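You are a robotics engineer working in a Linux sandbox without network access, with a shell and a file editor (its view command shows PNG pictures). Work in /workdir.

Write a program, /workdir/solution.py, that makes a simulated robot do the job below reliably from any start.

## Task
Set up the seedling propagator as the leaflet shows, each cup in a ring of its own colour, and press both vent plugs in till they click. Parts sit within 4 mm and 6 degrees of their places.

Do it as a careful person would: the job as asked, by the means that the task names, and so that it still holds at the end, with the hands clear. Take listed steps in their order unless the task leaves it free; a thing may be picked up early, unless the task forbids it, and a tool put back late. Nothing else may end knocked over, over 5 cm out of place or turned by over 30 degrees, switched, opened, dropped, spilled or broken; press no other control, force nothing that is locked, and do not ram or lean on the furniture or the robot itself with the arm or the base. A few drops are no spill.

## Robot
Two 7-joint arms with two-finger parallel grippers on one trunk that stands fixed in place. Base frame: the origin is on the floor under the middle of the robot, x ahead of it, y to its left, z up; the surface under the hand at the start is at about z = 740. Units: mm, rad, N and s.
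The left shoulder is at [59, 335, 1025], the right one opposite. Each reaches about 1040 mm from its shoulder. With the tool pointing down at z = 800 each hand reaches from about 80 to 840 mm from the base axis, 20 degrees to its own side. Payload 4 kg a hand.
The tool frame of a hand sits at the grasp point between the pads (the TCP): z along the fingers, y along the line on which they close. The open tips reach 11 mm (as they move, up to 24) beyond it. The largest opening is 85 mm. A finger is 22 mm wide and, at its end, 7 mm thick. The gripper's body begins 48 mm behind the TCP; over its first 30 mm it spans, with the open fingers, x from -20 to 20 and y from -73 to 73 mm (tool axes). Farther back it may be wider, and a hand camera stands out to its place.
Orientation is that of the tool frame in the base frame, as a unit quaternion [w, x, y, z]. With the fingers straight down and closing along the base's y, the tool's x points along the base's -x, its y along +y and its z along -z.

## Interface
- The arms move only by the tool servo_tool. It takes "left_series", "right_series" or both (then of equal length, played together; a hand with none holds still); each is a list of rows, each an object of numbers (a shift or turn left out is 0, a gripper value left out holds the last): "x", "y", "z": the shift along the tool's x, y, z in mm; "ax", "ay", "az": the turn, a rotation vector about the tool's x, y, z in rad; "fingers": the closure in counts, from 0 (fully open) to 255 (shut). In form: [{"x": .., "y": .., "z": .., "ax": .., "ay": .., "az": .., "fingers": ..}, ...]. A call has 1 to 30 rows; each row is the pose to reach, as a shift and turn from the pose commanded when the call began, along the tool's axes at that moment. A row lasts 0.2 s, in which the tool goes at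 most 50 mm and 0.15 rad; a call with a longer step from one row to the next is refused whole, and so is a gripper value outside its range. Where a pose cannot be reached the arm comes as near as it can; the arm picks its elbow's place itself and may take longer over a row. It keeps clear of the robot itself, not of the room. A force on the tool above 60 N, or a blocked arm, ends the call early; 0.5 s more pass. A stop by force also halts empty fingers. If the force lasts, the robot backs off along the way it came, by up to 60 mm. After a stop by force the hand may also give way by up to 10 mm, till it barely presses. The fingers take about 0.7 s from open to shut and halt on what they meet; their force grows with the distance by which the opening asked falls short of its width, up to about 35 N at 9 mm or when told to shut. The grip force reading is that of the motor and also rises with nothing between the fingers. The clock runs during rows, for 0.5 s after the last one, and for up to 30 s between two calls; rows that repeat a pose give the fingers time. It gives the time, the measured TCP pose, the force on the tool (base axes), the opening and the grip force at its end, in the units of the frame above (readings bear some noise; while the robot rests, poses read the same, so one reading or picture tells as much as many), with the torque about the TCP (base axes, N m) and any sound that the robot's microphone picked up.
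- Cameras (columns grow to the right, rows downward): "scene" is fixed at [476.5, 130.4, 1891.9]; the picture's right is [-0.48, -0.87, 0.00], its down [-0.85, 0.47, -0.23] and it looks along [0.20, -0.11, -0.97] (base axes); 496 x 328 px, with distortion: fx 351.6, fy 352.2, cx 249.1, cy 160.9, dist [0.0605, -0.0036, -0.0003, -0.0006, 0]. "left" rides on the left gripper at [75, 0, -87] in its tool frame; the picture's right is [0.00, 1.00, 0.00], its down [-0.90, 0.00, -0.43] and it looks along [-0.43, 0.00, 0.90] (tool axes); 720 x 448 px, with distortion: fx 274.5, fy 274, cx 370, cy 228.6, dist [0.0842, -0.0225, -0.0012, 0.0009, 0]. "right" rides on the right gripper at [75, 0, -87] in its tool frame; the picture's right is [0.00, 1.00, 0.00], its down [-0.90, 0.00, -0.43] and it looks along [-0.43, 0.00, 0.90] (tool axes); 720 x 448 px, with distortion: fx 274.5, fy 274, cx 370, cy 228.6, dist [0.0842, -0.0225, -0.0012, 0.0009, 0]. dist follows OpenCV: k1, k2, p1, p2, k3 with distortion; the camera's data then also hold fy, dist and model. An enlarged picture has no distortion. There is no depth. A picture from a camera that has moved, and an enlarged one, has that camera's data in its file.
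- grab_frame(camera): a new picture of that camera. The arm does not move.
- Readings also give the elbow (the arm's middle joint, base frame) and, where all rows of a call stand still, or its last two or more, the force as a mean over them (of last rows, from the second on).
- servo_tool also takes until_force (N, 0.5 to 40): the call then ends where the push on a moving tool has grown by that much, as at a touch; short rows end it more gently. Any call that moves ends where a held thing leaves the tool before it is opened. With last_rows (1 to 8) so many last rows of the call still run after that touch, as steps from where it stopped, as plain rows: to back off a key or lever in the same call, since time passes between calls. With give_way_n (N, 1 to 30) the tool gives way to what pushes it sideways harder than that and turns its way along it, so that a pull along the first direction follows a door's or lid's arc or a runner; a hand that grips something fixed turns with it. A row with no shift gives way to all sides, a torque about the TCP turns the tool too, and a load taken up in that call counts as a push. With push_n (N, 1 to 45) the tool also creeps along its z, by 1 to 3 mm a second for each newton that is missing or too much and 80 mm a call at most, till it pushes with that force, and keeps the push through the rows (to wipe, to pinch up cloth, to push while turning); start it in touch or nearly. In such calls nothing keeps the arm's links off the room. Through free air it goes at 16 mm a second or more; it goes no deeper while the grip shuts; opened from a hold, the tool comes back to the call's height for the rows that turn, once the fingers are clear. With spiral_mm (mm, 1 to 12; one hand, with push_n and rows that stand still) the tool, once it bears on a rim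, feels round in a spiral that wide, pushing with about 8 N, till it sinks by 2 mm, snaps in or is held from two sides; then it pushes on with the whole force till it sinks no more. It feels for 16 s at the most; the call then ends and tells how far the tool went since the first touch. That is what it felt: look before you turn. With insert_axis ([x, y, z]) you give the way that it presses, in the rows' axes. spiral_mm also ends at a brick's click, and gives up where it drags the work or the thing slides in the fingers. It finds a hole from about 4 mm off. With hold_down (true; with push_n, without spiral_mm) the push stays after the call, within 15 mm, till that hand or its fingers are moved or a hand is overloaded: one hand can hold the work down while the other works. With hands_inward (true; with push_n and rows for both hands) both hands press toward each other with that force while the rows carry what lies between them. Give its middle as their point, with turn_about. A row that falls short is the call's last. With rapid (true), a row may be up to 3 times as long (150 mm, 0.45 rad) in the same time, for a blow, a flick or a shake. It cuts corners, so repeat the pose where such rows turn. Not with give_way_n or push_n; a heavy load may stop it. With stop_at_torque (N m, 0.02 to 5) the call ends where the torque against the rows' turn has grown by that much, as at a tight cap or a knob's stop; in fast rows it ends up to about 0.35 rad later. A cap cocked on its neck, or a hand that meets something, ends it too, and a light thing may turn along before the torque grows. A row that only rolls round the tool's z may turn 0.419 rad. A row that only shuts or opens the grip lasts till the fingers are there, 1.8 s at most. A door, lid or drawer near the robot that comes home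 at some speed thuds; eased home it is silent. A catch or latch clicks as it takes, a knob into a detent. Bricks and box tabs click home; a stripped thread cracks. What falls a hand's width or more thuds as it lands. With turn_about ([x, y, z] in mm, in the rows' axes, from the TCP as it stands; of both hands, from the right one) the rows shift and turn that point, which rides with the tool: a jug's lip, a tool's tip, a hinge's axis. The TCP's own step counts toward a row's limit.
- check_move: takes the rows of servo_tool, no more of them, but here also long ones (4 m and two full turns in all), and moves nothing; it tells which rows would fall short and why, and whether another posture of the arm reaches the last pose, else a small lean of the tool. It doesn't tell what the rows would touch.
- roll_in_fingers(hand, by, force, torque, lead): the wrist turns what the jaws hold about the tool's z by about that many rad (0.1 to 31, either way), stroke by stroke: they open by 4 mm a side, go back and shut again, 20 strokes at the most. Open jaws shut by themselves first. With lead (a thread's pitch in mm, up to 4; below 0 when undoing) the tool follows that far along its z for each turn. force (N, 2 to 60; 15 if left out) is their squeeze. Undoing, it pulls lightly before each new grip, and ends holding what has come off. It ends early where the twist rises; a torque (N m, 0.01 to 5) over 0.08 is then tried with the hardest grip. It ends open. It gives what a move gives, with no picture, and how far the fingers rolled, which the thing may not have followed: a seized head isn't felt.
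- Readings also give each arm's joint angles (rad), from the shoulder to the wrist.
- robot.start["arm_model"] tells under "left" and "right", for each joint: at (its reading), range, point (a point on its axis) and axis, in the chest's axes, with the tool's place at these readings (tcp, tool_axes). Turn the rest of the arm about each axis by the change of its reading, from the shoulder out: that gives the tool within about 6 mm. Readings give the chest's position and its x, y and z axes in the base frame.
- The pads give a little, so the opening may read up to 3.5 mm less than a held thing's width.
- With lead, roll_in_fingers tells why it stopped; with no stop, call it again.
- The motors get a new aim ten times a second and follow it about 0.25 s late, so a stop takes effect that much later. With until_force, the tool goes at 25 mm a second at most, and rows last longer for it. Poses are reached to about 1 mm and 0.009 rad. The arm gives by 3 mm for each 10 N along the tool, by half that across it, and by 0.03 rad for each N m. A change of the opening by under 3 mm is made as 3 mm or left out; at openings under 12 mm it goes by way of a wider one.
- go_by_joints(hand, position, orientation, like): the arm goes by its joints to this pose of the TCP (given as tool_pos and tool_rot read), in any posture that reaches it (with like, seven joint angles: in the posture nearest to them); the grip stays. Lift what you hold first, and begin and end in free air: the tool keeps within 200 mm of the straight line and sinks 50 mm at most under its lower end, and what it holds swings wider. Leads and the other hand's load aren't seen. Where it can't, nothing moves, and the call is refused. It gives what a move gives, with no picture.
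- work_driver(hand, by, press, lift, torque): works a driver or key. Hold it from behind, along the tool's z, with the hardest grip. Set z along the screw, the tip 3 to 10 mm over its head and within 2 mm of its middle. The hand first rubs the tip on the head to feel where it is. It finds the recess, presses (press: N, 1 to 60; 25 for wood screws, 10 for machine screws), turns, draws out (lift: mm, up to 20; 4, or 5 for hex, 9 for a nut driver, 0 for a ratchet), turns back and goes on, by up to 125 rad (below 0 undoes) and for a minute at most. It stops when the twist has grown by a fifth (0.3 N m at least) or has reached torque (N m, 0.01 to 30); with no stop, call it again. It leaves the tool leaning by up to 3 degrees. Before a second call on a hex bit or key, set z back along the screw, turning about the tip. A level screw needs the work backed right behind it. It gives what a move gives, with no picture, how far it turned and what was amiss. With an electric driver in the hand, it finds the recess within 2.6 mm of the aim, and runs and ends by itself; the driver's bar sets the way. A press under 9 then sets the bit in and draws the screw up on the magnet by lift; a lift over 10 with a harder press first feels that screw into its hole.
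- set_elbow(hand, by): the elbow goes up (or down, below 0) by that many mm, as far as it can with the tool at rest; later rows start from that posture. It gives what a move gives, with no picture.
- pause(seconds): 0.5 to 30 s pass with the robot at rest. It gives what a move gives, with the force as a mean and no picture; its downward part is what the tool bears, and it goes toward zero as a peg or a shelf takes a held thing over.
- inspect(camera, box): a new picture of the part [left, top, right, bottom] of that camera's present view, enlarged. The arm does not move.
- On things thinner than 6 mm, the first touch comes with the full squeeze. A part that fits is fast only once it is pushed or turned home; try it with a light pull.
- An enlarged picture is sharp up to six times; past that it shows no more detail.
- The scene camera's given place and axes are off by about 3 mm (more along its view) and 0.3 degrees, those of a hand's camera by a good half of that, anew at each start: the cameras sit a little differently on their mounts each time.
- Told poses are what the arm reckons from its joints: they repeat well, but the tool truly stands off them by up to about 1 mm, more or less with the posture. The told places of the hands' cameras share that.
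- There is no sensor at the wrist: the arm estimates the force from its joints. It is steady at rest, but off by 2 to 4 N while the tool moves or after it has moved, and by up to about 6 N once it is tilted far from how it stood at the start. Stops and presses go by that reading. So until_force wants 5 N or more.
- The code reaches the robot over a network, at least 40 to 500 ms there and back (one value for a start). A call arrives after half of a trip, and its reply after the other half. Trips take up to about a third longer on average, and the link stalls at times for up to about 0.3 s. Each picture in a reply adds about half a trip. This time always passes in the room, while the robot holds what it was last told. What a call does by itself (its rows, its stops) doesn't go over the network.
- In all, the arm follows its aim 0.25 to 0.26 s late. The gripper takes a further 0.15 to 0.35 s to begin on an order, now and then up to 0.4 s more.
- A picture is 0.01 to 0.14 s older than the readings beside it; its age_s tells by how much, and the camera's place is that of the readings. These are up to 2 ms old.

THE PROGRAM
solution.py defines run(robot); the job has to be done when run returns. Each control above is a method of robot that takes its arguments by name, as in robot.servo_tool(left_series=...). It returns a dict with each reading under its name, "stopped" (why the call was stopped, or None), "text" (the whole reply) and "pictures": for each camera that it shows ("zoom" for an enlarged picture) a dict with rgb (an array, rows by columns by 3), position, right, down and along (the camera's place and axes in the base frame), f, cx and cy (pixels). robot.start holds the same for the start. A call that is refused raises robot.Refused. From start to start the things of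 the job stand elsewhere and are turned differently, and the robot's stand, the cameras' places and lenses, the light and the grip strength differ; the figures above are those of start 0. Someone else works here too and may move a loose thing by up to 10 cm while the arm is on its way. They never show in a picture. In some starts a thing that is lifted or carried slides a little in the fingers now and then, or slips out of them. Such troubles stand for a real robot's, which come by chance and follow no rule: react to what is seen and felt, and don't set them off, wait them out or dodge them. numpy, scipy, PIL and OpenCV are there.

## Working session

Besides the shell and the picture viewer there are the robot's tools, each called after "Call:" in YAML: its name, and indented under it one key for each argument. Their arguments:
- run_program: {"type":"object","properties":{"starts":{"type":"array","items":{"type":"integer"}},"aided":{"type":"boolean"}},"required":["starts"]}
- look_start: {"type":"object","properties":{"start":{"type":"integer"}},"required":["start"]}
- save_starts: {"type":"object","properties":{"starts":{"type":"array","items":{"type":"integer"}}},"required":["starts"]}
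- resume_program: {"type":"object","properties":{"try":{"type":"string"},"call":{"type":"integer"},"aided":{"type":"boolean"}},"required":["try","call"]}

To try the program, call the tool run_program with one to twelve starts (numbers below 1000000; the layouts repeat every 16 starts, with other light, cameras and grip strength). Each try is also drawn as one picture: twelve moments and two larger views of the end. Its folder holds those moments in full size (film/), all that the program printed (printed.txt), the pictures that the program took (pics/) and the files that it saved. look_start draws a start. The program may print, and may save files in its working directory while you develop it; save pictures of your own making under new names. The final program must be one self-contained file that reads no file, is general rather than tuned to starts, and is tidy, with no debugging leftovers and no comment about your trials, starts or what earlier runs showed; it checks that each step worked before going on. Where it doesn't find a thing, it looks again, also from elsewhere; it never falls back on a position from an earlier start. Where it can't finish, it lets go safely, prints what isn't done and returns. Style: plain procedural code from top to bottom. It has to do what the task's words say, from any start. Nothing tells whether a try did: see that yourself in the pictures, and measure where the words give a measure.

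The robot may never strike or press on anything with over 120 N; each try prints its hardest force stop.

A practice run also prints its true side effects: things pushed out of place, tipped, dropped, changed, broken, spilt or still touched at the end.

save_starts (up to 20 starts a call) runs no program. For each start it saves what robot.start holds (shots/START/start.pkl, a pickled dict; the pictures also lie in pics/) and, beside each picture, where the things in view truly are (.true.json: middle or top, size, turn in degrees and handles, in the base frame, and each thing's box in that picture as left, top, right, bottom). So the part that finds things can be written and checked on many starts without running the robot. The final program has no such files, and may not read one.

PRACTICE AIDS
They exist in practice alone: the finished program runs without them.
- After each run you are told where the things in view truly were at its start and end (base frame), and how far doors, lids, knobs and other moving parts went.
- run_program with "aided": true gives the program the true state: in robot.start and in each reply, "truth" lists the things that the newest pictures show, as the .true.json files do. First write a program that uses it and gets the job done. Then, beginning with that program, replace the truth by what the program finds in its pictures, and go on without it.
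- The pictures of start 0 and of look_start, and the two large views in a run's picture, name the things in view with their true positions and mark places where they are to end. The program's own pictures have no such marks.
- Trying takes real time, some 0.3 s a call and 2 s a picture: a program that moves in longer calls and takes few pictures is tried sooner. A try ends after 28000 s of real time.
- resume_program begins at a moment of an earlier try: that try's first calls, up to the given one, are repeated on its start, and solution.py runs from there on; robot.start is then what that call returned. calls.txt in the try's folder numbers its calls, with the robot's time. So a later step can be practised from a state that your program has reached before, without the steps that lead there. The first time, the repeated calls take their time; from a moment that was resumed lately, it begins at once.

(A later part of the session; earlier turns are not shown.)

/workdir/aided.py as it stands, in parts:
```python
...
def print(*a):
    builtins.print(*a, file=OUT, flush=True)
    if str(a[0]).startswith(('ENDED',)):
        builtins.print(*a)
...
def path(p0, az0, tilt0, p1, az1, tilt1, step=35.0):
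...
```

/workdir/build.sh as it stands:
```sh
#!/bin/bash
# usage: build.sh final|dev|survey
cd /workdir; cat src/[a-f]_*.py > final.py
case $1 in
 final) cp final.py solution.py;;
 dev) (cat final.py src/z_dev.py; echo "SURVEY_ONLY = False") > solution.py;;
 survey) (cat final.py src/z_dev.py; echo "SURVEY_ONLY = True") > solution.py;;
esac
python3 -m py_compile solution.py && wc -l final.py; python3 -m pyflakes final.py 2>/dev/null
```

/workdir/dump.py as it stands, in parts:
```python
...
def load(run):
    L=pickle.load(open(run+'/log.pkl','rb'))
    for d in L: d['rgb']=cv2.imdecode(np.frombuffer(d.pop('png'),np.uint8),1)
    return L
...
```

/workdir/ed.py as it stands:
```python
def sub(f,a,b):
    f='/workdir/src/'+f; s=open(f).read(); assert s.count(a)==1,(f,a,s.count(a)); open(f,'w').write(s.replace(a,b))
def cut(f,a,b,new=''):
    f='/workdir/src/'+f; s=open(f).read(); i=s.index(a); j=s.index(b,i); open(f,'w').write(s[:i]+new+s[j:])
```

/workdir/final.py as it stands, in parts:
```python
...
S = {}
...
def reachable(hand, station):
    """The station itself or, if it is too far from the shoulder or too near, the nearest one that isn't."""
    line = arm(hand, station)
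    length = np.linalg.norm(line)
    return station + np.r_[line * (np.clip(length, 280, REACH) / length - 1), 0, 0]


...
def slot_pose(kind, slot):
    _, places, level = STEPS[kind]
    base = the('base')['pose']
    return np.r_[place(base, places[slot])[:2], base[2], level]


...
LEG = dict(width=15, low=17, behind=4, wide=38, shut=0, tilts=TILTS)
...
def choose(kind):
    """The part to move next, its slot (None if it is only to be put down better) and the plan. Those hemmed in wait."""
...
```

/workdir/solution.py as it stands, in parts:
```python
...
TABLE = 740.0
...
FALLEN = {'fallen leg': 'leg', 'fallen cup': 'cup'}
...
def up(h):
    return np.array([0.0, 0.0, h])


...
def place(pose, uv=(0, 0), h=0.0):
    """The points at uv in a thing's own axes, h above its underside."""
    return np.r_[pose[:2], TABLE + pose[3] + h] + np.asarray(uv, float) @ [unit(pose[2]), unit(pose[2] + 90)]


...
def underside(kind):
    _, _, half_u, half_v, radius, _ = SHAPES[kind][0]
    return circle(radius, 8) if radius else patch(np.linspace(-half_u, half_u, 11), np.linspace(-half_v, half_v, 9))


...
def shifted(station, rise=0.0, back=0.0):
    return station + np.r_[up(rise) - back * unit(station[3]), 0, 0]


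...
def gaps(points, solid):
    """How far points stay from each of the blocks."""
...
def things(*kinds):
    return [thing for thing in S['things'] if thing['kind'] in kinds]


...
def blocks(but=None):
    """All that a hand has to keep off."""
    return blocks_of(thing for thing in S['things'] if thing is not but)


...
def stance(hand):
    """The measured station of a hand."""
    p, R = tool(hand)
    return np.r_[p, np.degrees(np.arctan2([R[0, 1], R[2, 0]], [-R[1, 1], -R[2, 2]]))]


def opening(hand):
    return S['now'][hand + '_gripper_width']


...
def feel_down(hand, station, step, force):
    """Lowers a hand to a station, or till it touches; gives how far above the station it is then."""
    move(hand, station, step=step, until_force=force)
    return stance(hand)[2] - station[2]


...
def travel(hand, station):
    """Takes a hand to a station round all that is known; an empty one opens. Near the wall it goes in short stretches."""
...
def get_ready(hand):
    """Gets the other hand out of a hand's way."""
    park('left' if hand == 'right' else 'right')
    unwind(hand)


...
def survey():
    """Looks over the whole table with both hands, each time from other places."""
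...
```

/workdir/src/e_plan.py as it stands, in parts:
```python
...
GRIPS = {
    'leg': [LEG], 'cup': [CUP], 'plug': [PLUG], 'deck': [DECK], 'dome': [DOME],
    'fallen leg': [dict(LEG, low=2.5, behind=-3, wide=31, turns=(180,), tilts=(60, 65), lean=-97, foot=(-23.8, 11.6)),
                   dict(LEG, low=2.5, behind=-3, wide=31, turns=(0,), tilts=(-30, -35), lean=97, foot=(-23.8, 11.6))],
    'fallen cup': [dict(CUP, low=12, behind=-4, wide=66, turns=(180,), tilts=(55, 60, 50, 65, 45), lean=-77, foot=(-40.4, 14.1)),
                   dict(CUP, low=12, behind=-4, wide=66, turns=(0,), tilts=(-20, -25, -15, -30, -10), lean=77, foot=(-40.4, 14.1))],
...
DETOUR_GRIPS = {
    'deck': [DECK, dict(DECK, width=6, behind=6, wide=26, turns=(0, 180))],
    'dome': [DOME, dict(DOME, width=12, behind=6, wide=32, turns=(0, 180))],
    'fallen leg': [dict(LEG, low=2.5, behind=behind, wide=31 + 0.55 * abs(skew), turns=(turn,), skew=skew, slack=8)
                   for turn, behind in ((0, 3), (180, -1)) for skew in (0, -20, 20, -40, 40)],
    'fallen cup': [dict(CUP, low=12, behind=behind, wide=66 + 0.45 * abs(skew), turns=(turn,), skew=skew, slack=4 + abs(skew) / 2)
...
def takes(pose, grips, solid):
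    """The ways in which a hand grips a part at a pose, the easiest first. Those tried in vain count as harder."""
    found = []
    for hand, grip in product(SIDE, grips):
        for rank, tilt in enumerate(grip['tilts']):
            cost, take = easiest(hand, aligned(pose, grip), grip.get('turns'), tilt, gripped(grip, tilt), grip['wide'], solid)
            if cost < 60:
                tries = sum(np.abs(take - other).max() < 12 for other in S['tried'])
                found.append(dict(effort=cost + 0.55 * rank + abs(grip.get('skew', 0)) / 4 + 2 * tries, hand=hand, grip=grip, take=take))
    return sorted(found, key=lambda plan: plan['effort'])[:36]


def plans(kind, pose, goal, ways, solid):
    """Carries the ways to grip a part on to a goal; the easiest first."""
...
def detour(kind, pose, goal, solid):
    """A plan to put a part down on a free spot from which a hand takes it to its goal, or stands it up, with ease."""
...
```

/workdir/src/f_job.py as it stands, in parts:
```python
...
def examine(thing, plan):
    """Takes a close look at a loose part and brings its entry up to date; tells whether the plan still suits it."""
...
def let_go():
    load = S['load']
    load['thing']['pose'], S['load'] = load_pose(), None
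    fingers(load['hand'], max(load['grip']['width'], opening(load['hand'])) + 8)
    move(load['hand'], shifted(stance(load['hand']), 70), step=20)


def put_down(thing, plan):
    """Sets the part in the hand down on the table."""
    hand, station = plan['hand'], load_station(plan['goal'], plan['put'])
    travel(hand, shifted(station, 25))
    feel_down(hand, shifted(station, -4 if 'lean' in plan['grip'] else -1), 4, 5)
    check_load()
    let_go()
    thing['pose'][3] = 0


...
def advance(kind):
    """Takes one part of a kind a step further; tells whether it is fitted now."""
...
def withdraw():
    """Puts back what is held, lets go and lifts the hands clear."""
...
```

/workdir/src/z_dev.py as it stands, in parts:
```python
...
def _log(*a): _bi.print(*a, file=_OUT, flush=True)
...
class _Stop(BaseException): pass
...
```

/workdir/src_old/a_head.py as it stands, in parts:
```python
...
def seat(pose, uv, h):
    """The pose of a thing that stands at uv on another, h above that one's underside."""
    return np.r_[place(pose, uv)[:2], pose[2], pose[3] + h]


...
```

```bash
cd /workdir; cat > src/t64.py <<'E'
import sys,pickle,copy,numpy as np
sys.path.insert(0,'/workdir')
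import final as F
W=pickle.load(open('/workdir/worlds.pkl','rb'))
for top in (65,60,55):
    F.LEG['tilts']=tuple(t for t in F.TILTS if t<=top); print('top',top)
    for n in range(16):
        F.S.update(things=copy.deepcopy(W[n]),tried=[],empty=[],load=None); out=[]
        for _ in range(4):
            try: thing,slot,plan=F.choose('leg')
            except F.Mishap: out.append('NONE'); break
            thing.update(slot=slot,pose=F.slot_pose('leg',slot)); F.S['tried']=[]
            out.append('%s%d:%.0f'%(plan['hand'][0],plan['take'][4],plan['effort']))
        print('  ',n,*out,end=' |' if n%4<3 else '\n')
E
OMP_NUM_THREADS=1 timeout 500 python3 src/t64.py
```

```text
top 65
   0 r50:7 l50:6 l30:9 l35:9 |   1 r50:7 l50:6 l35:8 l35:9 |   2 r50:7 l50:6 l35:8 l30:10 |   3 l30:9 l50:5 l35:8 l25:11
   4 r50:6 r35:7 r35:10 r30:10 |   5 l35:8 l50:6 l35:8 l35:9 |   6 r50:7 l55:9 l35:8 r35:8 |   7 r50:7 r35:7 l35:8 r30:9
   8 r50:6 l55:6 l35:8 r35:8 |   9 r55:7 l55:6 l30:9 l35:8 |   10 l35:7 l45:6 l35:8 l35:9 |   11 r50:6 l55:6 l35:8 r35:10
   12 r50:7 l60:8 l35:9 r30:9 |   13 l35:8 l50:6 l35:8 l35:8 |   14 r50:7 l55:7 l35:8 r30:9 |   15 r50:7 l50:6 l35:8 r30:9
top 60
   0 r50:7 l50:6 l30:9 l35:9 |   1 r50:7 l50:6 l35:8 l35:9 |   2 r50:7 l50:6 l35:8 l30:10 |   3 l30:9 l50:5 l35:8 l25:11
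   4 r50:6 r35:7 r35:10 r30:10 |   5 l35:8 l50:6 l35:8 l35:9 |   6 r50:7 l55:9 l35:8 r35:8 |   7 r50:7 r35:7 l35:8 r30:9
   8 r50:6 l55:6 l35:8 r35:8 |   9 r55:7 l55:6 l30:9 l35:8 |   10 l35:7 l45:6 l35:8 l35:9 |   11 r50:6 l55:6 l35:8 r35:10
   12 r50:7 l60:8 l35:9 r30:9 |   13 l35:8 l50:6 l35:8 l35:8 |   14 r50:7 l55:7 l35:8 r30:9 |   15 r50:7 l50:6 l35:8 r30:9
top 55
   0 r50:7 l50:6 l30:9 l35:9 |   1 r50:7 l50:6 l35:8 l35:9 |   2 r50:7 l50:6 l35:8 l30:10 |   3 l30:9 l50:5 l35:8 l25:11
   4 r50:6 r35:7 r35:10 r30:10 |   5 l35:8 l50:6 l35:8 l35:9 |   6 r50:7 l55:9 l35:8 r35:8 |   7 r50:7 r35:7 l35:8 r30:9
   8 r50:6 l55:6 l35:8 r35:8 |   9 r55:7 l55:6 l30:9 l35:8 |   10 l35:7 l45:6 l35:8 l35:9 |   11 r50:6 l55:6 l35:8 r35:10
   12 r50:7 l55:9 l35:9 r30:9 |   13 l35:8 l50:6 l35:8 l35:8 |   14 r50:7 l55:7 l35:8 r30:9 |   15 r50:7 l50:6 l35:8 r30:9
```

```bash
cd /workdir; grep -h "^PLAN .*->" runs/04[1-9]*/log.txt runs/03[2-6]*/log.txt | python3 -c "
import sys,re,collections
C=collections.Counter()
for l in sys.stdin:
    k=l[5:l.index('[')].strip(); k=k if 'fallen' in k else k.split()[-1]; b=re.findall(r'\[([^\]]*)\]',l); C[k,int(float(b[-2].split()[1]))]+=1
for k in sorted({a for a,_ in C}): print(k,{t:n for (a,t),n in sorted(C.items()) if a==k})"
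python3 - <<'E'
import sys; sys.path.insert(0,'/workdir/src'); sys.path.insert(0,'/workdir')
from ed import *
sub('e_plan.py','''    """The ways in which a hand grips a part at a pose, the easiest first. Those tried in vain count as harder."""
''','''    """The ways in which a hand grips a part at a pose, the easiest first.

    Those tried in vain count as harder. So do skewed ones, and the flattest tilts, at which a part is hard to seat.
    """
''')
sub('e_plan.py','''                found.append(dict(effort=cost + 0.55 * rank + abs(grip.get('skew', 0)) / 4 + 2 * tries, hand=hand, grip=grip, take=take))
''','''                cost += 0.55 * rank + 4 * (rank > 6) + abs(grip.get('skew', 0)) / 4 + 2 * tries
                found.append(dict(effort=cost, hand=hand, grip=grip, take=take))
''')
E
./build.sh final; cp solution_final_049.py solution.py; grep -h "fell short\|end stop" runs/0[345]*/log.txt | sort | uniq -c
```

```text
cup {25: 2, 30: 24, 35: 310, 40: 86, 45: 32, 50: 17, 65: 1}
deck {35: 53, 40: 24}
dome {35: 81, 40: 56, 45: 10, 50: 15, 55: 23, 60: 7, 65: 5}
fallen cup {-20: 6, -15: 1, -10: 2, 35: 3}
fallen leg {-30: 3, 25: 1, 35: 1, 40: 1, 45: 3, 60: 6, 65: 8}
leg {25: 1, 30: 32, 35: 131, 40: 3, 45: 6, 50: 57, 55: 28, 60: 6, 65: 26}
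plug {35: 101, 40: 8}
1383 final.py
     23 PRINT Looking again, as the left hand did not get through: it fell short
      1 PRINT Looking again, as the right hand did not get through: it fell short
      2 PRINT Setting the part down where it is: the left hand did not get through: it fell short
      1 PRINT Setting the part down where it is: the right hand did not get through: it fell short
      2 PRINT again the left hand did not get through: it fell short
```

```bash
cd /workdir; python3 - <<'E'
import sys; sys.path.insert(0,'/workdir/src'); sys.path.insert(0,'/workdir')
from ed import *
sub('e_plan.py','So do skewed ones, and the flattest tilts, at which a part is hard to seat.','So do skewed ones, and the flattest tilts for a leg, which is hard to seat then.')
sub('e_plan.py','4 * (rank > 6)','4 * (grip is LEG and tilt > 55)')
sub('f_job.py','''    travel(hand, shifted(station, 25))
    feel_down(hand, shifted(station, -4''','''    if 'lean' in plan['grip']:
        # The hand turns while it is steep: a turn with the wrist stretched out would wind that up.
        flat = max(stance(hand), station, key=lambda end: end[4])
        travel(hand, reachable(hand, np.r_[flat[:2], TABLE + 170, flat[3], 20]))
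    travel(hand, shifted(station, 25))
    feel_down(hand, shifted(station, -4''')
open('src/x_skew.py','w').write('''
def _lay(kind, skip):
    thing = sorted(things(kind), key=lambda t: abs(t['pose'][1]))[skip]; solid = blocks(thing)
    spots = [np.array([x, y, 0, 0.0]) for x in (560, 590) for y in range(-450, 451, 25)]
    spot = max(spots, key=lambda s: gaps(place(s, underside('cup')), solid).min() - abs(s[1]) / 20)
    ways = [w for w in takes(thing['pose'], GRIPS[kind], solid) if w['take'][4] >= 45 and w['take'][4] <= 55]
    plan = plans(kind, thing['pose'], spot, ways, solid)[0]; hand = plan['hand']
    get_ready(hand); examine(thing, plan); pick(thing, plan)
    az = _RNG.uniform(-60, 60); st = np.array([spot[0], spot[1], TABLE + 150, az, plan['take'][4] - 72])
    travel(hand, reachable(hand, st)); st = stance(hand); st[2] = TABLE + 30
    feel_down(hand, st, 8, 6); let_go()
def _fallen():
    seen = {(t['name'], tuple(t['centre'])): t for d in _LOG[-6:] for t in d['truth']}
    return [(t['name'][-3:], [int(v) for v in t['centre']], t['tilt']) for t in seen.values() if t['tilt'] > 3 and t['name'] != 'leaflet']
_pf = plan_for; _FORCE = []
def plan_for(thing, goal):
    if _FORCE and thing['kind'] in FALLEN:
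        keep = DETOUR_GRIPS[thing['kind']]; k = _FORCE.pop(); DETOUR_GRIPS[thing['kind']] = [g for g in keep if abs(g['skew']) == k]
        plan = detour(thing['kind'], thing['pose'], None, blocks(thing)); DETOUR_GRIPS[thing['kind']] = keep
        if plan: _log('PLAN forced', plan['effort'], plan['hand'], plan['take'], plan['put']); return plan
    return _pf(thing, goal)
def assemble():
    global _RNG
    survey(); S['wary'] = True; S['rings'] = 'white red yellow white yellow red'.split()
    _RNG = np.random.default_rng(int(S['robot'].start['pictures']['left']['rgb'].sum()))
    for kind, skip, skew in (('cup', 0, 20), ('cup', 1, 40), ('leg', 0, 40)):
        try: _lay(kind, skip)
        except (Mishap, IndexError) as why: print('lay failed', why); withdraw()
        survey(); print('LAID', _fallen()); _FORCE[:] = [skew]; lost = False
        for _ in range(5):
            try:
                if lost: withdraw(); survey(); lost = False
                if not things(*FALLEN): break
                thing = things(*FALLEN)[0]
                globals()['candidates'] = lambda kind: [(thing, None)]
                advance(FALLEN[thing['kind']])
            except Mishap as why: print('again', why); lost = True
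        if lost: withdraw(); survey()
        print('END', _fallen())
    raise _Stop('done')
_pick = pick
def pick(thing, plan):
    try: _pick(thing, plan)
    finally:
        if thing['kind'] in FALLEN: print('pick', thing['kind'], 'skew', plan['grip'].get('skew'), 'w', opening(plan['hand']), plan['hand'][0], plan['take'][3:], plan['put'][3:])
''')
E
./build.sh dev; cat src/x_skew.py >> solution.py; python3 -m py_compile solution.py
```

```text
1387 final.py
```

Call:
run_program:
  starts: [400,403,406,409]
  aided: true

```text
start 400: the program ran to its end; ended at 700 s after 228 calls; force stops 0; side effects: pg leg on the floor; picture: runs/055_start400/film.png
truly, at the start (base frame, mm): deck leg middle [535.0, -5.0, 762.0], turned -88.0 degrees; deck leg middle [555.0, 201.0, 762.0], turned -133.0 degrees; deck leg middle [564.0, 299.0, 762.0], turned -104.0 degrees; deck leg middle [572.0, 421.0, 762.0], turned -180.0 degrees; cup deck middle [803.0, -324.0, 756.0], turned -87.0 degrees; red seedling cup middle [597.0, -274.0, 782.0], turned -106.0 degrees; white seedling cup middle [605.0, -71.0, 782.0], turned -7.0 degrees; yellow seedling cup middle [654.0, -455.0, 782.0], turned -37.0 degrees; yellow seedling cup middle [616.0, 3.0, 782.0], turned 62.0 degrees; white seedling cup middle [608.0, -201.0, 782.0], turned 110.0 degrees; red seedling cup middle [647.0, -350.0, 782.0], turned 90.0 degrees; clear dome middle [763.0, 273.0, 805.0], turned -96.0 degrees; vent plug middle [541.0, -169.0, 749.0], turned 12.0 degrees; vent plug middle [570.0, 104.0, 749.0], turned 96.0 degrees; propagator base middle [773.0, -45.0, 755.0], turned -90.0 degrees
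truly, at the end (base frame, mm): deck leg middle [367.0, -155.0, 9.0], turned -71.0 degrees; deck leg middle [555.0, 201.0, 762.0], turned -133.0 degrees; deck leg middle [564.0, 299.0, 762.0], turned -104.0 degrees; deck leg middle [572.0, 421.0, 762.0], turned -180.0 degrees; cup deck middle [803.0, -324.0, 756.0], turned -87.0 degrees; red seedling cup middle [597.0, -274.0, 782.0], turned -106.0 degrees; white seedling cup middle [605.0, -71.0, 782.0], turned -7.0 degrees; yellow seedling cup middle [654.0, -455.0, 782.0], turned -37.0 degrees; yellow seedling cup middle [546.0, -402.0, 764.0], turned 92.0 degrees; white seedling cup middle [573.0, 16.0, 782.0], turned 72.0 degrees; red seedling cup middle [647.0, -350.0, 782.0], turned 90.0 degrees; clear dome middle [763.0, 273.0, 805.0], turned -96.0 degrees; vent plug middle [541.0, -169.0, 749.0], turned 12.0 degrees; vent plug middle [570.0, 104.0, 749.0], turned 96.0 degrees; propagator base middle [773.0, -45.0, 755.0], turned -90.0 degrees
t137 LAID [('cup', [546, -402, 764], 77)]
t173 END [('cup', [546, -402, 764], 77)]
t241 LAID [('cup', [546, -402, 764], 77), ('cup', [577, 16, 763], 77)]
t292 END [('cup', [546, -402, 764], 77), ('cup', [577, 16, 763], 77)]
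t359 LAID [('leg', [367, -155, 9], 97), ('cup', [546, -402, 764], 77), ('cup', [568, 33, 764], 77)]
t413 pick fallen cup skew None w 43.9 l [ 45. -20.] [-29.  57.]
t511 again the fallen leg is not where it was
t591 again the fallen leg is not where it was
t667 again the fallen leg is not where it was
t699 END [('leg', [367, -155, 9], 97), ('cup', [546, -402, 764], 77)]
t699 STOP done
t699 calls 228 elbow-wall 263 lens {'l': 1.008, 'r': 1.004} cpu 317 deck leg TILT 97 at [367.0, -155.0, 9.0] yellow seedling cup TILT 77 at [546.0, -402.0, 764.0]

start 403: the program ran to its end; ended at 526 s after 171 calls; force stops 0; side effects: pg cup on the floor; picture: runs/055_start403/film.png
truly, at the start (base frame, mm): deck leg middle [634.0, 153.0, 762.0], turned -123.0 degrees; deck leg middle [602.0, 363.0, 762.0], turned 19.0 degrees; deck leg middle [647.0, 340.0, 762.0], turned 30.0 degrees; deck leg middle [503.0, 172.0, 762.0], turned -98.0 degrees; cup deck middle [871.0, -390.0, 756.0], turned 46.0 degrees; red seedling cup middle [572.0, -3.0, 782.0], turned -105.0 degrees; white seedling cup middle [563.0, -257.0, 782.0], turned 75.0 degrees; yellow seedling cup middle [619.0, -374.0, 782.0], turned -63.0 degrees; yellow seedling cup middle [736.0, -201.0, 782.0], turned 159.0 degrees; white seedling cup middle [633.0, -82.0, 782.0], turned 90.0 degrees; red seedling cup middle [652.0, -193.0, 782.0], turned -27.0 degrees; clear dome middle [790.0, 328.0, 805.0], turned -87.0 degrees; vent plug middle [565.0, 122.0, 749.0], turned -17.0 degrees; vent plug middle [576.0, -125.0, 749.0], turned -119.0 degrees; propagator base middle [773.0, 5.0, 755.0], turned -90.0 degrees
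truly, at the end (base frame, mm): deck leg middle [604.0, 490.0, 763.0], turned 157.0 degrees; deck leg middle [602.0, 363.0, 762.0], turned 19.0 degrees; deck leg middle [647.0, 340.0, 762.0], turned 30.0 degrees; deck leg middle [503.0, 172.0, 762.0], turned -98.0 degrees; cup deck middle [871.0, -390.0, 756.0], turned 46.0 degrees; white seedling cup middle [563.0, -257.0, 782.0], turned 75.0 degrees; yellow seedling cup middle [619.0, -374.0, 782.0], turned -63.0 degrees; yellow seedling cup middle [736.0, -201.0, 782.0], turned 159.0 degrees; white seedling cup middle [633.0, -82.0, 782.0], turned 90.0 degrees; red seedling cup middle [514.0, -22.0, 764.0], turned -41.0 degrees; clear dome middle [790.0, 328.0, 805.0], turned -87.0 degrees; vent plug middle [565.0, 122.0, 749.0], turned -17.0 degrees; vent plug middle [576.0, -125.0, 749.0], turned -119.0 degrees; propagator base middle [773.0, 5.0, 755.0], turned -90.0 degrees
t141 LAID [('cup', [956, 91, 24], 77)]
t141 END [('cup', [956, 91, 24], 77)]
t242 LAID [('cup', [956, 91, 24], 77), ('cup', [514, -22, 764], 71)]
t242 END [('cup', [956, 91, 24], 77), ('cup', [514, -22, 764], 71)]
t339 LAID [('leg', [581, 264, 749], 97), ('cup', [956, 91, 24], 77), ('cup', [514, -22, 764], 71)]
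t387 pick fallen leg skew -40 w 14.8 l [80. 35.] [25. 35.]
t479 pick fallen leg skew None w 14.8 l [30. 60.] [ 84.4 -37. ]
t525 END [('cup', [956, 91, 24], 77), ('cup', [514, -22, 764], 71)]
t525 STOP done
t525 calls 171 elbow-wall 267 lens {'l': 0.995, 'r': 1.006} cpu 217 red seedling cup TILT 77 at [956.0, 91.0, 24.0] red seedling cup TILT 71 at [514.0, -22.0, 764.0]

start 406: the program ran to its end; ended at 616 s after 220 calls; force stops 0; side effects: pg cup on the floor; picture: runs/055_start406/film.png
truly, at the start (base frame, mm): deck leg middle [715.0, 264.0, 762.0], turned -85.0 degrees; deck leg middle [685.0, 101.0, 762.0], turned -65.0 degrees; deck leg middle [731.0, 87.0, 762.0], turned -111.0 degrees; deck leg middle [537.0, 213.0, 762.0], turned 68.0 degrees; cup deck middle [917.0, -500.0, 756.0], turned -85.0 degrees; red seedling cup middle [717.0, -332.0, 782.0], turned 148.0 degrees; white seedling cup middle [592.0, -333.0, 782.0], turned 178.0 degrees; yellow seedling cup middle [676.0, -635.0, 782.0], turned -151.0 degrees; yellow seedling cup middle [607.0, -431.0, 782.0], turned 65.0 degrees; white seedling cup middle [604.0, -118.0, 782.0], turned 15.0 degrees; red seedling cup middle [723.0, -440.0, 782.0], turned -106.0 degrees; clear dome middle [908.0, 230.0, 805.0], turned -178.0 degrees; vent plug middle [636.0, -51.0, 749.0], turned 117.0 degrees; vent plug middle [647.0, -213.0, 749.0], turned -108.0 degrees; propagator base middle [773.0, -145.0, 755.0], turned -90.0 degrees
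truly, at the end (base frame, mm): deck leg middle [715.0, 264.0, 762.0], turned -85.0 degrees; deck leg middle [685.0, 101.0, 762.0], turned -65.0 degrees; deck leg middle [603.0, 46.0, 763.0], turned -114.0 degrees; deck leg middle [537.0, 213.0, 762.0], turned 68.0 degrees; cup deck middle [917.0, -500.0, 756.0], turned -85.0 degrees; red seedling cup middle [717.0, -332.0, 782.0], turned 148.0 degrees; white seedling cup middle [227.0, -137.0, 23.0], turned 8.0 degrees; yellow seedling cup middle [676.0, -635.0, 782.0], turned -151.0 degrees; yellow seedling cup middle [607.0, -431.0, 782.0], turned 65.0 degrees; white seedling cup middle [665.0, 346.0, 782.0], turned 33.0 degrees; red seedling cup middle [723.0, -440.0, 782.0], turned -106.0 degrees; clear dome middle [908.0, 230.0, 805.0], turned -178.0 degrees; vent plug middle [636.0, -51.0, 749.0], turned 117.0 degrees; vent plug middle [647.0, -213.0, 749.0], turned -108.0 degrees; propagator base middle [773.0, -145.0, 755.0], turned -90.0 degrees
t121 LAID [('cup', [543, 455, 764], 77)]
t166 pick fallen cup skew -20 w 46.4 l [10. 35.] [-80.  35.]
t245 pick fallen cup skew None w 44.5 l [-60. -15.] [ 0.6 62. ]
t283 END []
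t369 LAID [('cup', [227, -137, 23], 77)]
t369 END [('cup', [227, -137, 23], 77)]
t449 LAID [('leg', [549, 73, 749], 97), ('cup', [227, -137, 23], 77)]
t493 pick fallen leg skew 40 w 21.1 l [-110.   35.] [-25.  35.]
t574 pick fallen leg skew None w 14.7 r [150. -30.] [32.2 67. ]
t616 END [('cup', [227, -137, 23], 77)]
t616 STOP done
t616 calls 220 elbow-wall 366 lens {'l': 0.996, 'r': 1.012} cpu 299 white seedling cup TILT 77 at [227.0, -137.0, 23.0]

start 409: the program ran to its end; ended at 460 s after 153 calls; force stops 0; side effects: pg leg on the floor; pg cup on the floor; picture: runs/055_start409/film.png
truly, at the start (base frame, mm): deck leg middle [671.0, 174.0, 762.0], turned 106.0 degrees; deck leg middle [679.0, 300.0, 762.0], turned 83.0 degrees; deck leg middle [632.0, 215.0, 762.0], turned -4.0 degrees; deck leg middle [582.0, 97.0, 762.0], turned -132.0 degrees; cup deck middle [872.0, -285.0, 756.0], turned -102.0 degrees; red seedling cup middle [716.0, -384.0, 782.0], turned -55.0 degrees; white seedling cup middle [651.0, 87.0, 782.0], turned -62.0 degrees; yellow seedling cup middle [608.0, -384.0, 782.0], turned 7.0 degrees; yellow seedling cup middle [715.0, -263.0, 782.0], turned -38.0 degrees; white seedling cup middle [615.0, -245.0, 782.0], turned -89.0 degrees; red seedling cup middle [641.0, -50.0, 782.0], turned -178.0 degrees; clear dome middle [835.0, 325.0, 805.0], turned 75.0 degrees; vent plug middle [604.0, 12.0, 749.0], turned -16.0 degrees; vent plug middle [674.0, -166.0, 749.0], turned 166.0 degrees
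truly, at the end (base frame, mm): deck leg middle [671.0, 174.0, 762.0], turned 106.0 degrees; deck leg middle [679.0, 300.0, 762.0], turned 83.0 degrees; deck leg middle [632.0, 215.0, 762.0], turned -4.0 degrees; cup deck middle [872.0, -285.0, 756.0], turned -102.0 degrees; red seedling cup middle [716.0, -384.0, 782.0], turned -55.0 degrees; white seedling cup middle [651.0, 87.0, 782.0], turned -62.0 degrees; yellow seedling cup middle [608.0, -384.0, 782.0], turned 7.0 degrees; yellow seedling cup middle [715.0, -263.0, 782.0], turned -38.0 degrees; white seedling cup middle [615.0, -245.0, 782.0], turned -89.0 degrees; clear dome middle [835.0, 325.0, 805.0], turned 75.0 degrees; vent plug middle [604.0, 12.0, 749.0], turned -16.0 degrees; vent plug middle [674.0, -166.0, 749.0], turned 166.0 degrees; propagator base middle [823.0, 5.0, 755.0], turned -90.0 degrees
t137 LAID [('cup', [-199, 425, 24], 77)]
t137 END [('cup', [-199, 425, 24], 77)]
t179 lay failed the cup is not where it was
t214 LAID [('cup', [-199, 425, 24], 77)]
t214 END [('cup', [-199, 425, 24], 77)]
t306 LAID [('leg', [116, 901, 9], 97), ('cup', [-199, 425, 24], 77)]
t345 again the fallen leg is not where it was
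t420 again the fallen leg is not where it was
t460 END [('leg', [116, 901, 9], 97), ('cup', [-199, 425, 24], 77)]
t460 STOP done
t460 calls 153 elbow-wall 267 lens {'l': 1.01, 'r': 0.994} cpu 226 deck leg TILT 97 at [116.0, 901.0, 9.0] red seedling cup TILT 77 at [-199.0, 425.0, 24.0]
```

```bash
cd /workdir; cp solution_final_049.py solution.py
```

```text
(no output)
```

```bash
cd /workdir; cmp solution.py solution_final_049.py && echo "solution.py = verified file"; for r in 400 403; do grep "STOCK\|PRINT\|^PLAN\|EXAM" runs/055_start$r/log.txt | sed 's/table.*dome \[[^]]*\] [0-9.]*;//; s/  */ /g' | sed 's/plug.*//; s/; leg \[[^]]*\] [0-9.]*//g' | cut -c1-420 | head -24; echo; done
```

```text
solution.py = verified file
STOCK leg [575. 425. 0. 0.] 0.85; white cup [607.5 -70. 0. 0. ] 0.89; white cup [ 610. -202.5 0. 0. ] 0.87; red cup [ 650. -350. 0. 0.] 0.83; yellow cup [ 655. -457.5 0. 0. ] 0.82; red cup [ 600. -277.5 0. 0. ] 0.79; yellow cup [620. 5. 0. 0.] 0.74; 
 EXAMINED True cup yellow [618.1 4.4 0. 0. ] 0.98
STOCK leg [575. 422.5 0. 0. ] 0.89; white cup [607.5 -70. 0. 0. ] 0.90; white cup [ 610. -200. 0. 0.] 0.89; red cup [ 650. -350. 0. 0.] 0.86; yellow cup [ 657.5 -455. 0. 0. ] 0.84; red cup [ 600. -272.5 0. 0. ] 0.82; fallen cup [ 542.5 -400. 0. 0. ] 0.56; 
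PRINT LAID [('cup', [546, -402, 764], 77)]
PLAN fallen cup [ 542.5 -400. 0. 0. ] -> [ 932.5 -492.5 0. 0. ] effort 0.6 right [ 0. -20.] [-9.6 57. ] 45 0.2s
 EXAMINED False cup white [ 568.7 -401.3 0. 0. ] 0.67
PRINT END [('cup', [546, -402, 764], 77)]
 EXAMINED True cup white [ 610.5 -203.7 0. 0. ] 0.97
STOCK leg [575. 420. 0. 0.] 0.87; white cup [607.5 -70. 0. 0. ] 0.88; red cup [ 650. -350. 0. 0.] 0.85; yellow cup [ 657.5 -455. 0. 0. ] 0.82; red cup [ 600. -272.5 0. 0. ] 0.82; fallen cup [582.5 20. 30. 0. ] 0.56; fallen cup [ 542.5 -400. 0. 0. ] 0.55; 
PRINT LAID [('cup', [546, -402, 764], 77), ('cup', [577, 16, 763], 77)]
PLAN fallen cup [582.5 20. 30. 0. ] -> [602.5 17.5 0. 0. ] effort 3.5 left [ 30. -20.] [-47.8 57. ] 45 0.3s
 EXAMINED False cup white [594.9 29.5 0. 0. ] 0.76
PLAN fallen cup [ 542.5 -400. 0. 0. ] -> [ 902.5 -492.5 0. 0. ] effort 2.6 right [ 0. -20.] [-9.9 57. ] 45 0.3s
 EXAMINED False cup white [ 568.9 -401.6 0. 0. ] 0.63
PRINT END [('cup', [546, -402, 764], 77), ('cup', [577, 16, 763], 77)]
 EXAMINED True leg None [531.7 -5.7 0. 0. ] 0.78
STOCK leg [575. 422.5 0. 0. ] 0.86; white cup [610. -72.5 0. 0. ] 0.89; red cup [ 650. -347.5 0. 0. ] 0.83; red cup [ 600. -272.5 0. 0. ] 0.80; yellow cup [ 657.5 -455. 0. 0. ] 0.80; fallen cup [ 545. -400. 0. 0.] 0.63; fallen cup [570. 32.5 45. 0. ] 0.62; 
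PRINT LAID [('leg', [367, -155, 9], 97), ('cup', [546, -402, 764], 77), ('cup', [568, 33, 764], 77)]
PLAN fallen cup [ 545. -400. 0. 0.] -> [ 902.5 -492.5 0. 0. ] effort 4.2 right [ 0. -20.] [-9.9 57. ] 45 0.3s
 EXAMINED False cup white [ 568.3 -399.4 0. 0. ] 0.66
PLAN fallen cup [570. 32.5 45. 0. ] -> [572.5 17.5 0. 0. ] effort 2.5 left [ 45. -20.] [-29. 57.] 45 0.4s
 EXAMINED True fallen cup None [567.5 32.5 42. 0. ] 0.75
PRINT pick fallen cup skew None w 43.9 l [ 45. -20.] [-29. 57.]
STOCK leg [565. 300. 0. 0.] 0.85; fallen leg [930. 552.5 345. 0. ] 0.54; white cup [607.5 -70. 0. 0. ] 0.91; white cup [575. 17.5 0. 0. ] 0.90; red cup [ 650. -347.5 0. 0. ] 0.83; yellow cup [ 657.5 -455. 0. 0. ] 0.82; red cup [ 600. -275. 0. 0.] 0.82; fallen cup [ 547.5 -400. 0. 0. ] 0.65; 

STOCK leg [600. 362.5 0. 0. ] 0.90; white cup [632.5 -80. 0. 0. ] 0.90; white cup [ 562.5 -255. 0. 0. ] 0.86; yellow cup [ 617.5 -372.5 0. 0. ] 0.83; red cup [570. 0. 0. 0.] 0.83; red cup [ 652.5 -195. 0. 0. ] 0.81; yellow cup [ 737.5 -202.5 0. 0. ] 0.78; 
 EXAMINED True cup red [570.2 -4.3 0. 0. ] 0.99
STOCK leg [600. 362.5 0. 0. ] 0.90; white cup [632.5 -80. 0. 0. ] 0.90; yellow cup [ 617.5 -372.5 0. 0. ] 0.89; white cup [ 562.5 -255. 0. 0. ] 0.87; yellow cup [ 735. -200. 0. 0.] 0.82; red cup [ 652.5 -190. 0. 0. ] 0.81; 
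PRINT LAID [('cup', [956, 91, 24], 77)]
PRINT END [('cup', [956, 91, 24], 77)]
 EXAMINED True cup red [ 650.6 -191.3 0. 0. ] 0.96
STOCK leg [645. 340. 0. 0.] 0.91; white cup [632.5 -80. 0. 0. ] 0.90; white cup [ 562.5 -255. 0. 0. ] 0.88; yellow cup [ 620. -375. 0. 0.] 0.85; yellow cup [ 735. -202.5 0. 0. ] 0.81; white cup [530. -12.5 0. 0. ] 0.51; 
PRINT LAID [('cup', [956, 91, 24], 77), ('cup', [514, -22, 764], 71)]
PRINT END [('cup', [956, 91, 24], 77), ('cup', [514, -22, 764], 71)]
 EXAMINED True leg None [633.2 150.9 0. 0. ] 0.99
STOCK leg [645. 340. 0. 0.] 0.91; fallen leg [580. 262.5 300. 0. ] 0.89; white cup [632.5 -80. 0. 0. ] 0.89; white cup [ 562.5 -257.5 0. 0. ] 0.87; yellow cup [ 617.5 -372.5 0. 0. ] 0.84; yellow cup [ 737.5 -202.5 0. 0. ] 0.82; fallen cup [512.5 -22.5 30. 0. ] 0.50; 
PRINT LAID [('leg', [581, 264, 749], 97), ('cup', [956, 91, 24], 77), ('cup', [514, -22, 764], 71)]
PLAN forced 14.098109488879233 left [579.3 258.5 768.9 80. 35. ] [601.4 488.3 768.9 25. 35. ]
 EXAMINED True fallen leg None [582.5 262.5 300. 0. ] 0.99
PRINT pick fallen leg skew -40 w 14.8 l [80. 35.] [25. 35.]
STOCK fallen leg [605. 492.5 210. 0. ] 0.95; white cup [632.5 -80. 0. 0. ] 0.89; white cup [ 560. -255. 0. 0.] 0.87; yellow cup [ 617.5 -372.5 0. 0. ] 0.82; yellow cup [ 735. -200. 0. 0.] 0.78; white cup [530. -12.5 0. 0. ] 0.52; 
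PLAN fallen leg [605. 492.5 210. 0. ] -> [602.5 490. 0. 0. ] effort 3.8 left [30. 60.] [ 84.4 -37. ] 15 0.1s
 EXAMINED True fallen leg None [607.5 490. 204. 0. ] 0.97
PRINT pick fallen leg skew None w 14.8 l [30. 60.] [ 84.4 -37. ]
STOCK leg [600. 362.5 0. 0. ] 0.92; yellow cup [ 617.5 -375. 0. 0. ] 0.90; white cup [632.5 -80. 0. 0. ] 0.89; white cup [ 560. -255. 0. 0.] 0.86; yellow cup [ 735. -200. 0. 0.] 0.77; white cup [527.5 -17.5 0. 0. ] 0.51; 
PRINT END [('cup', [956, 91, 24], 77), ('cup', [514, -22, 764], 71)]
PRINT STOP done
PRINT calls 171 elbow-wall 267 lens {'l': 0.995, 'r': 1.006} cpu 217 red seedling cup TILT 77 at [956.0, 91.0, 24.0] red seedling cup TILT 71 at [514.0, -22.0, 764.0]
```

View /workdir/runs/055_start400/film.png

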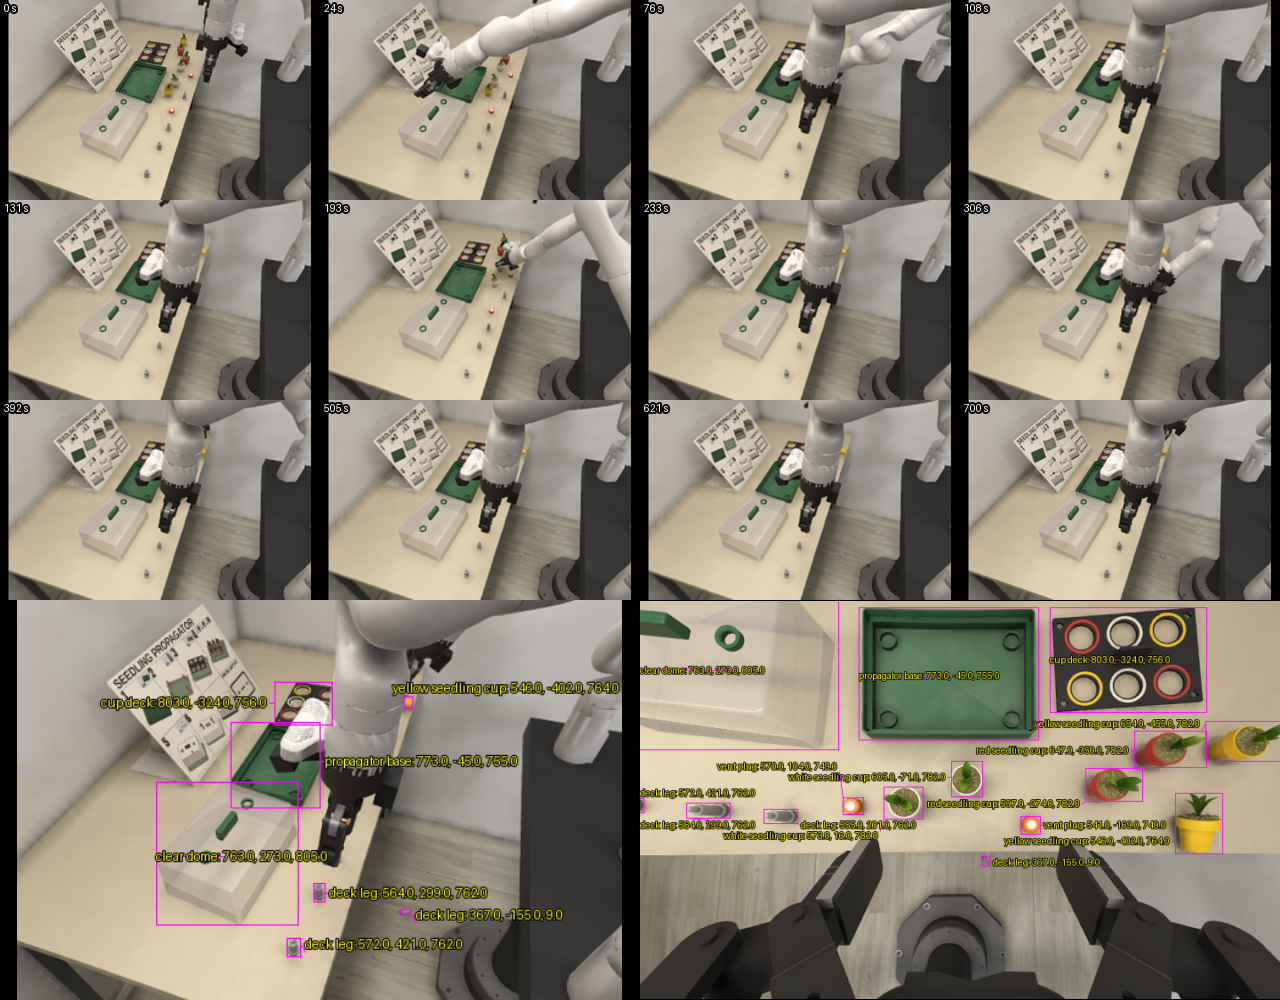

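```bash
cd /workdir; ls; wc -l src/[a-f]_*.py; cat build.sh; cmp solution.py solution_final_049.py && echo same
```

```text
__pycache__
aided.py
basefit.pkl
build.sh
cls.pkl
colours.pkl
devlib.py
domeR.pkl
dump.py
ed.py
final.py
layouts.py
lens.pkl
log.txt
low.pkl
meas.py
mont.py
pics
plantest.py
prof
runs
shots
show.py
solution.py
solution_fallback_037.py
solution_fallback_042.py
solution_final_049.py
src
src_bak_014
src_bak_021
src_bak_023
src_bak_024
src_bak_026
src_bak_033
src_bak_040
src_bak_044
src_bak_048
src_bak_052
src_old
start0
v049.py
worlds.pkl
  175 src/a_head.py
  258 src/b_vision.py
  155 src/c_world.py
  203 src/d_motion.py
  195 src/e_plan.py
  401 src/f_job.py
 1387 total
#!/bin/bash
# usage: build.sh final|dev|survey
cd /workdir; cat src/[a-f]_*.py > final.py
case $1 in
 final) cp final.py solution.py;;
 dev) (cat final.py src/z_dev.py; echo "SURVEY_ONLY = False") > solution.py;;
 survey) (cat final.py src/z_dev.py; echo "SURVEY_ONLY = True") > solution.py;;
esac
python3 -m py_compile solution.py && wc -l final.py; python3 -m pyflakes final.py 2>/dev/null
same
```

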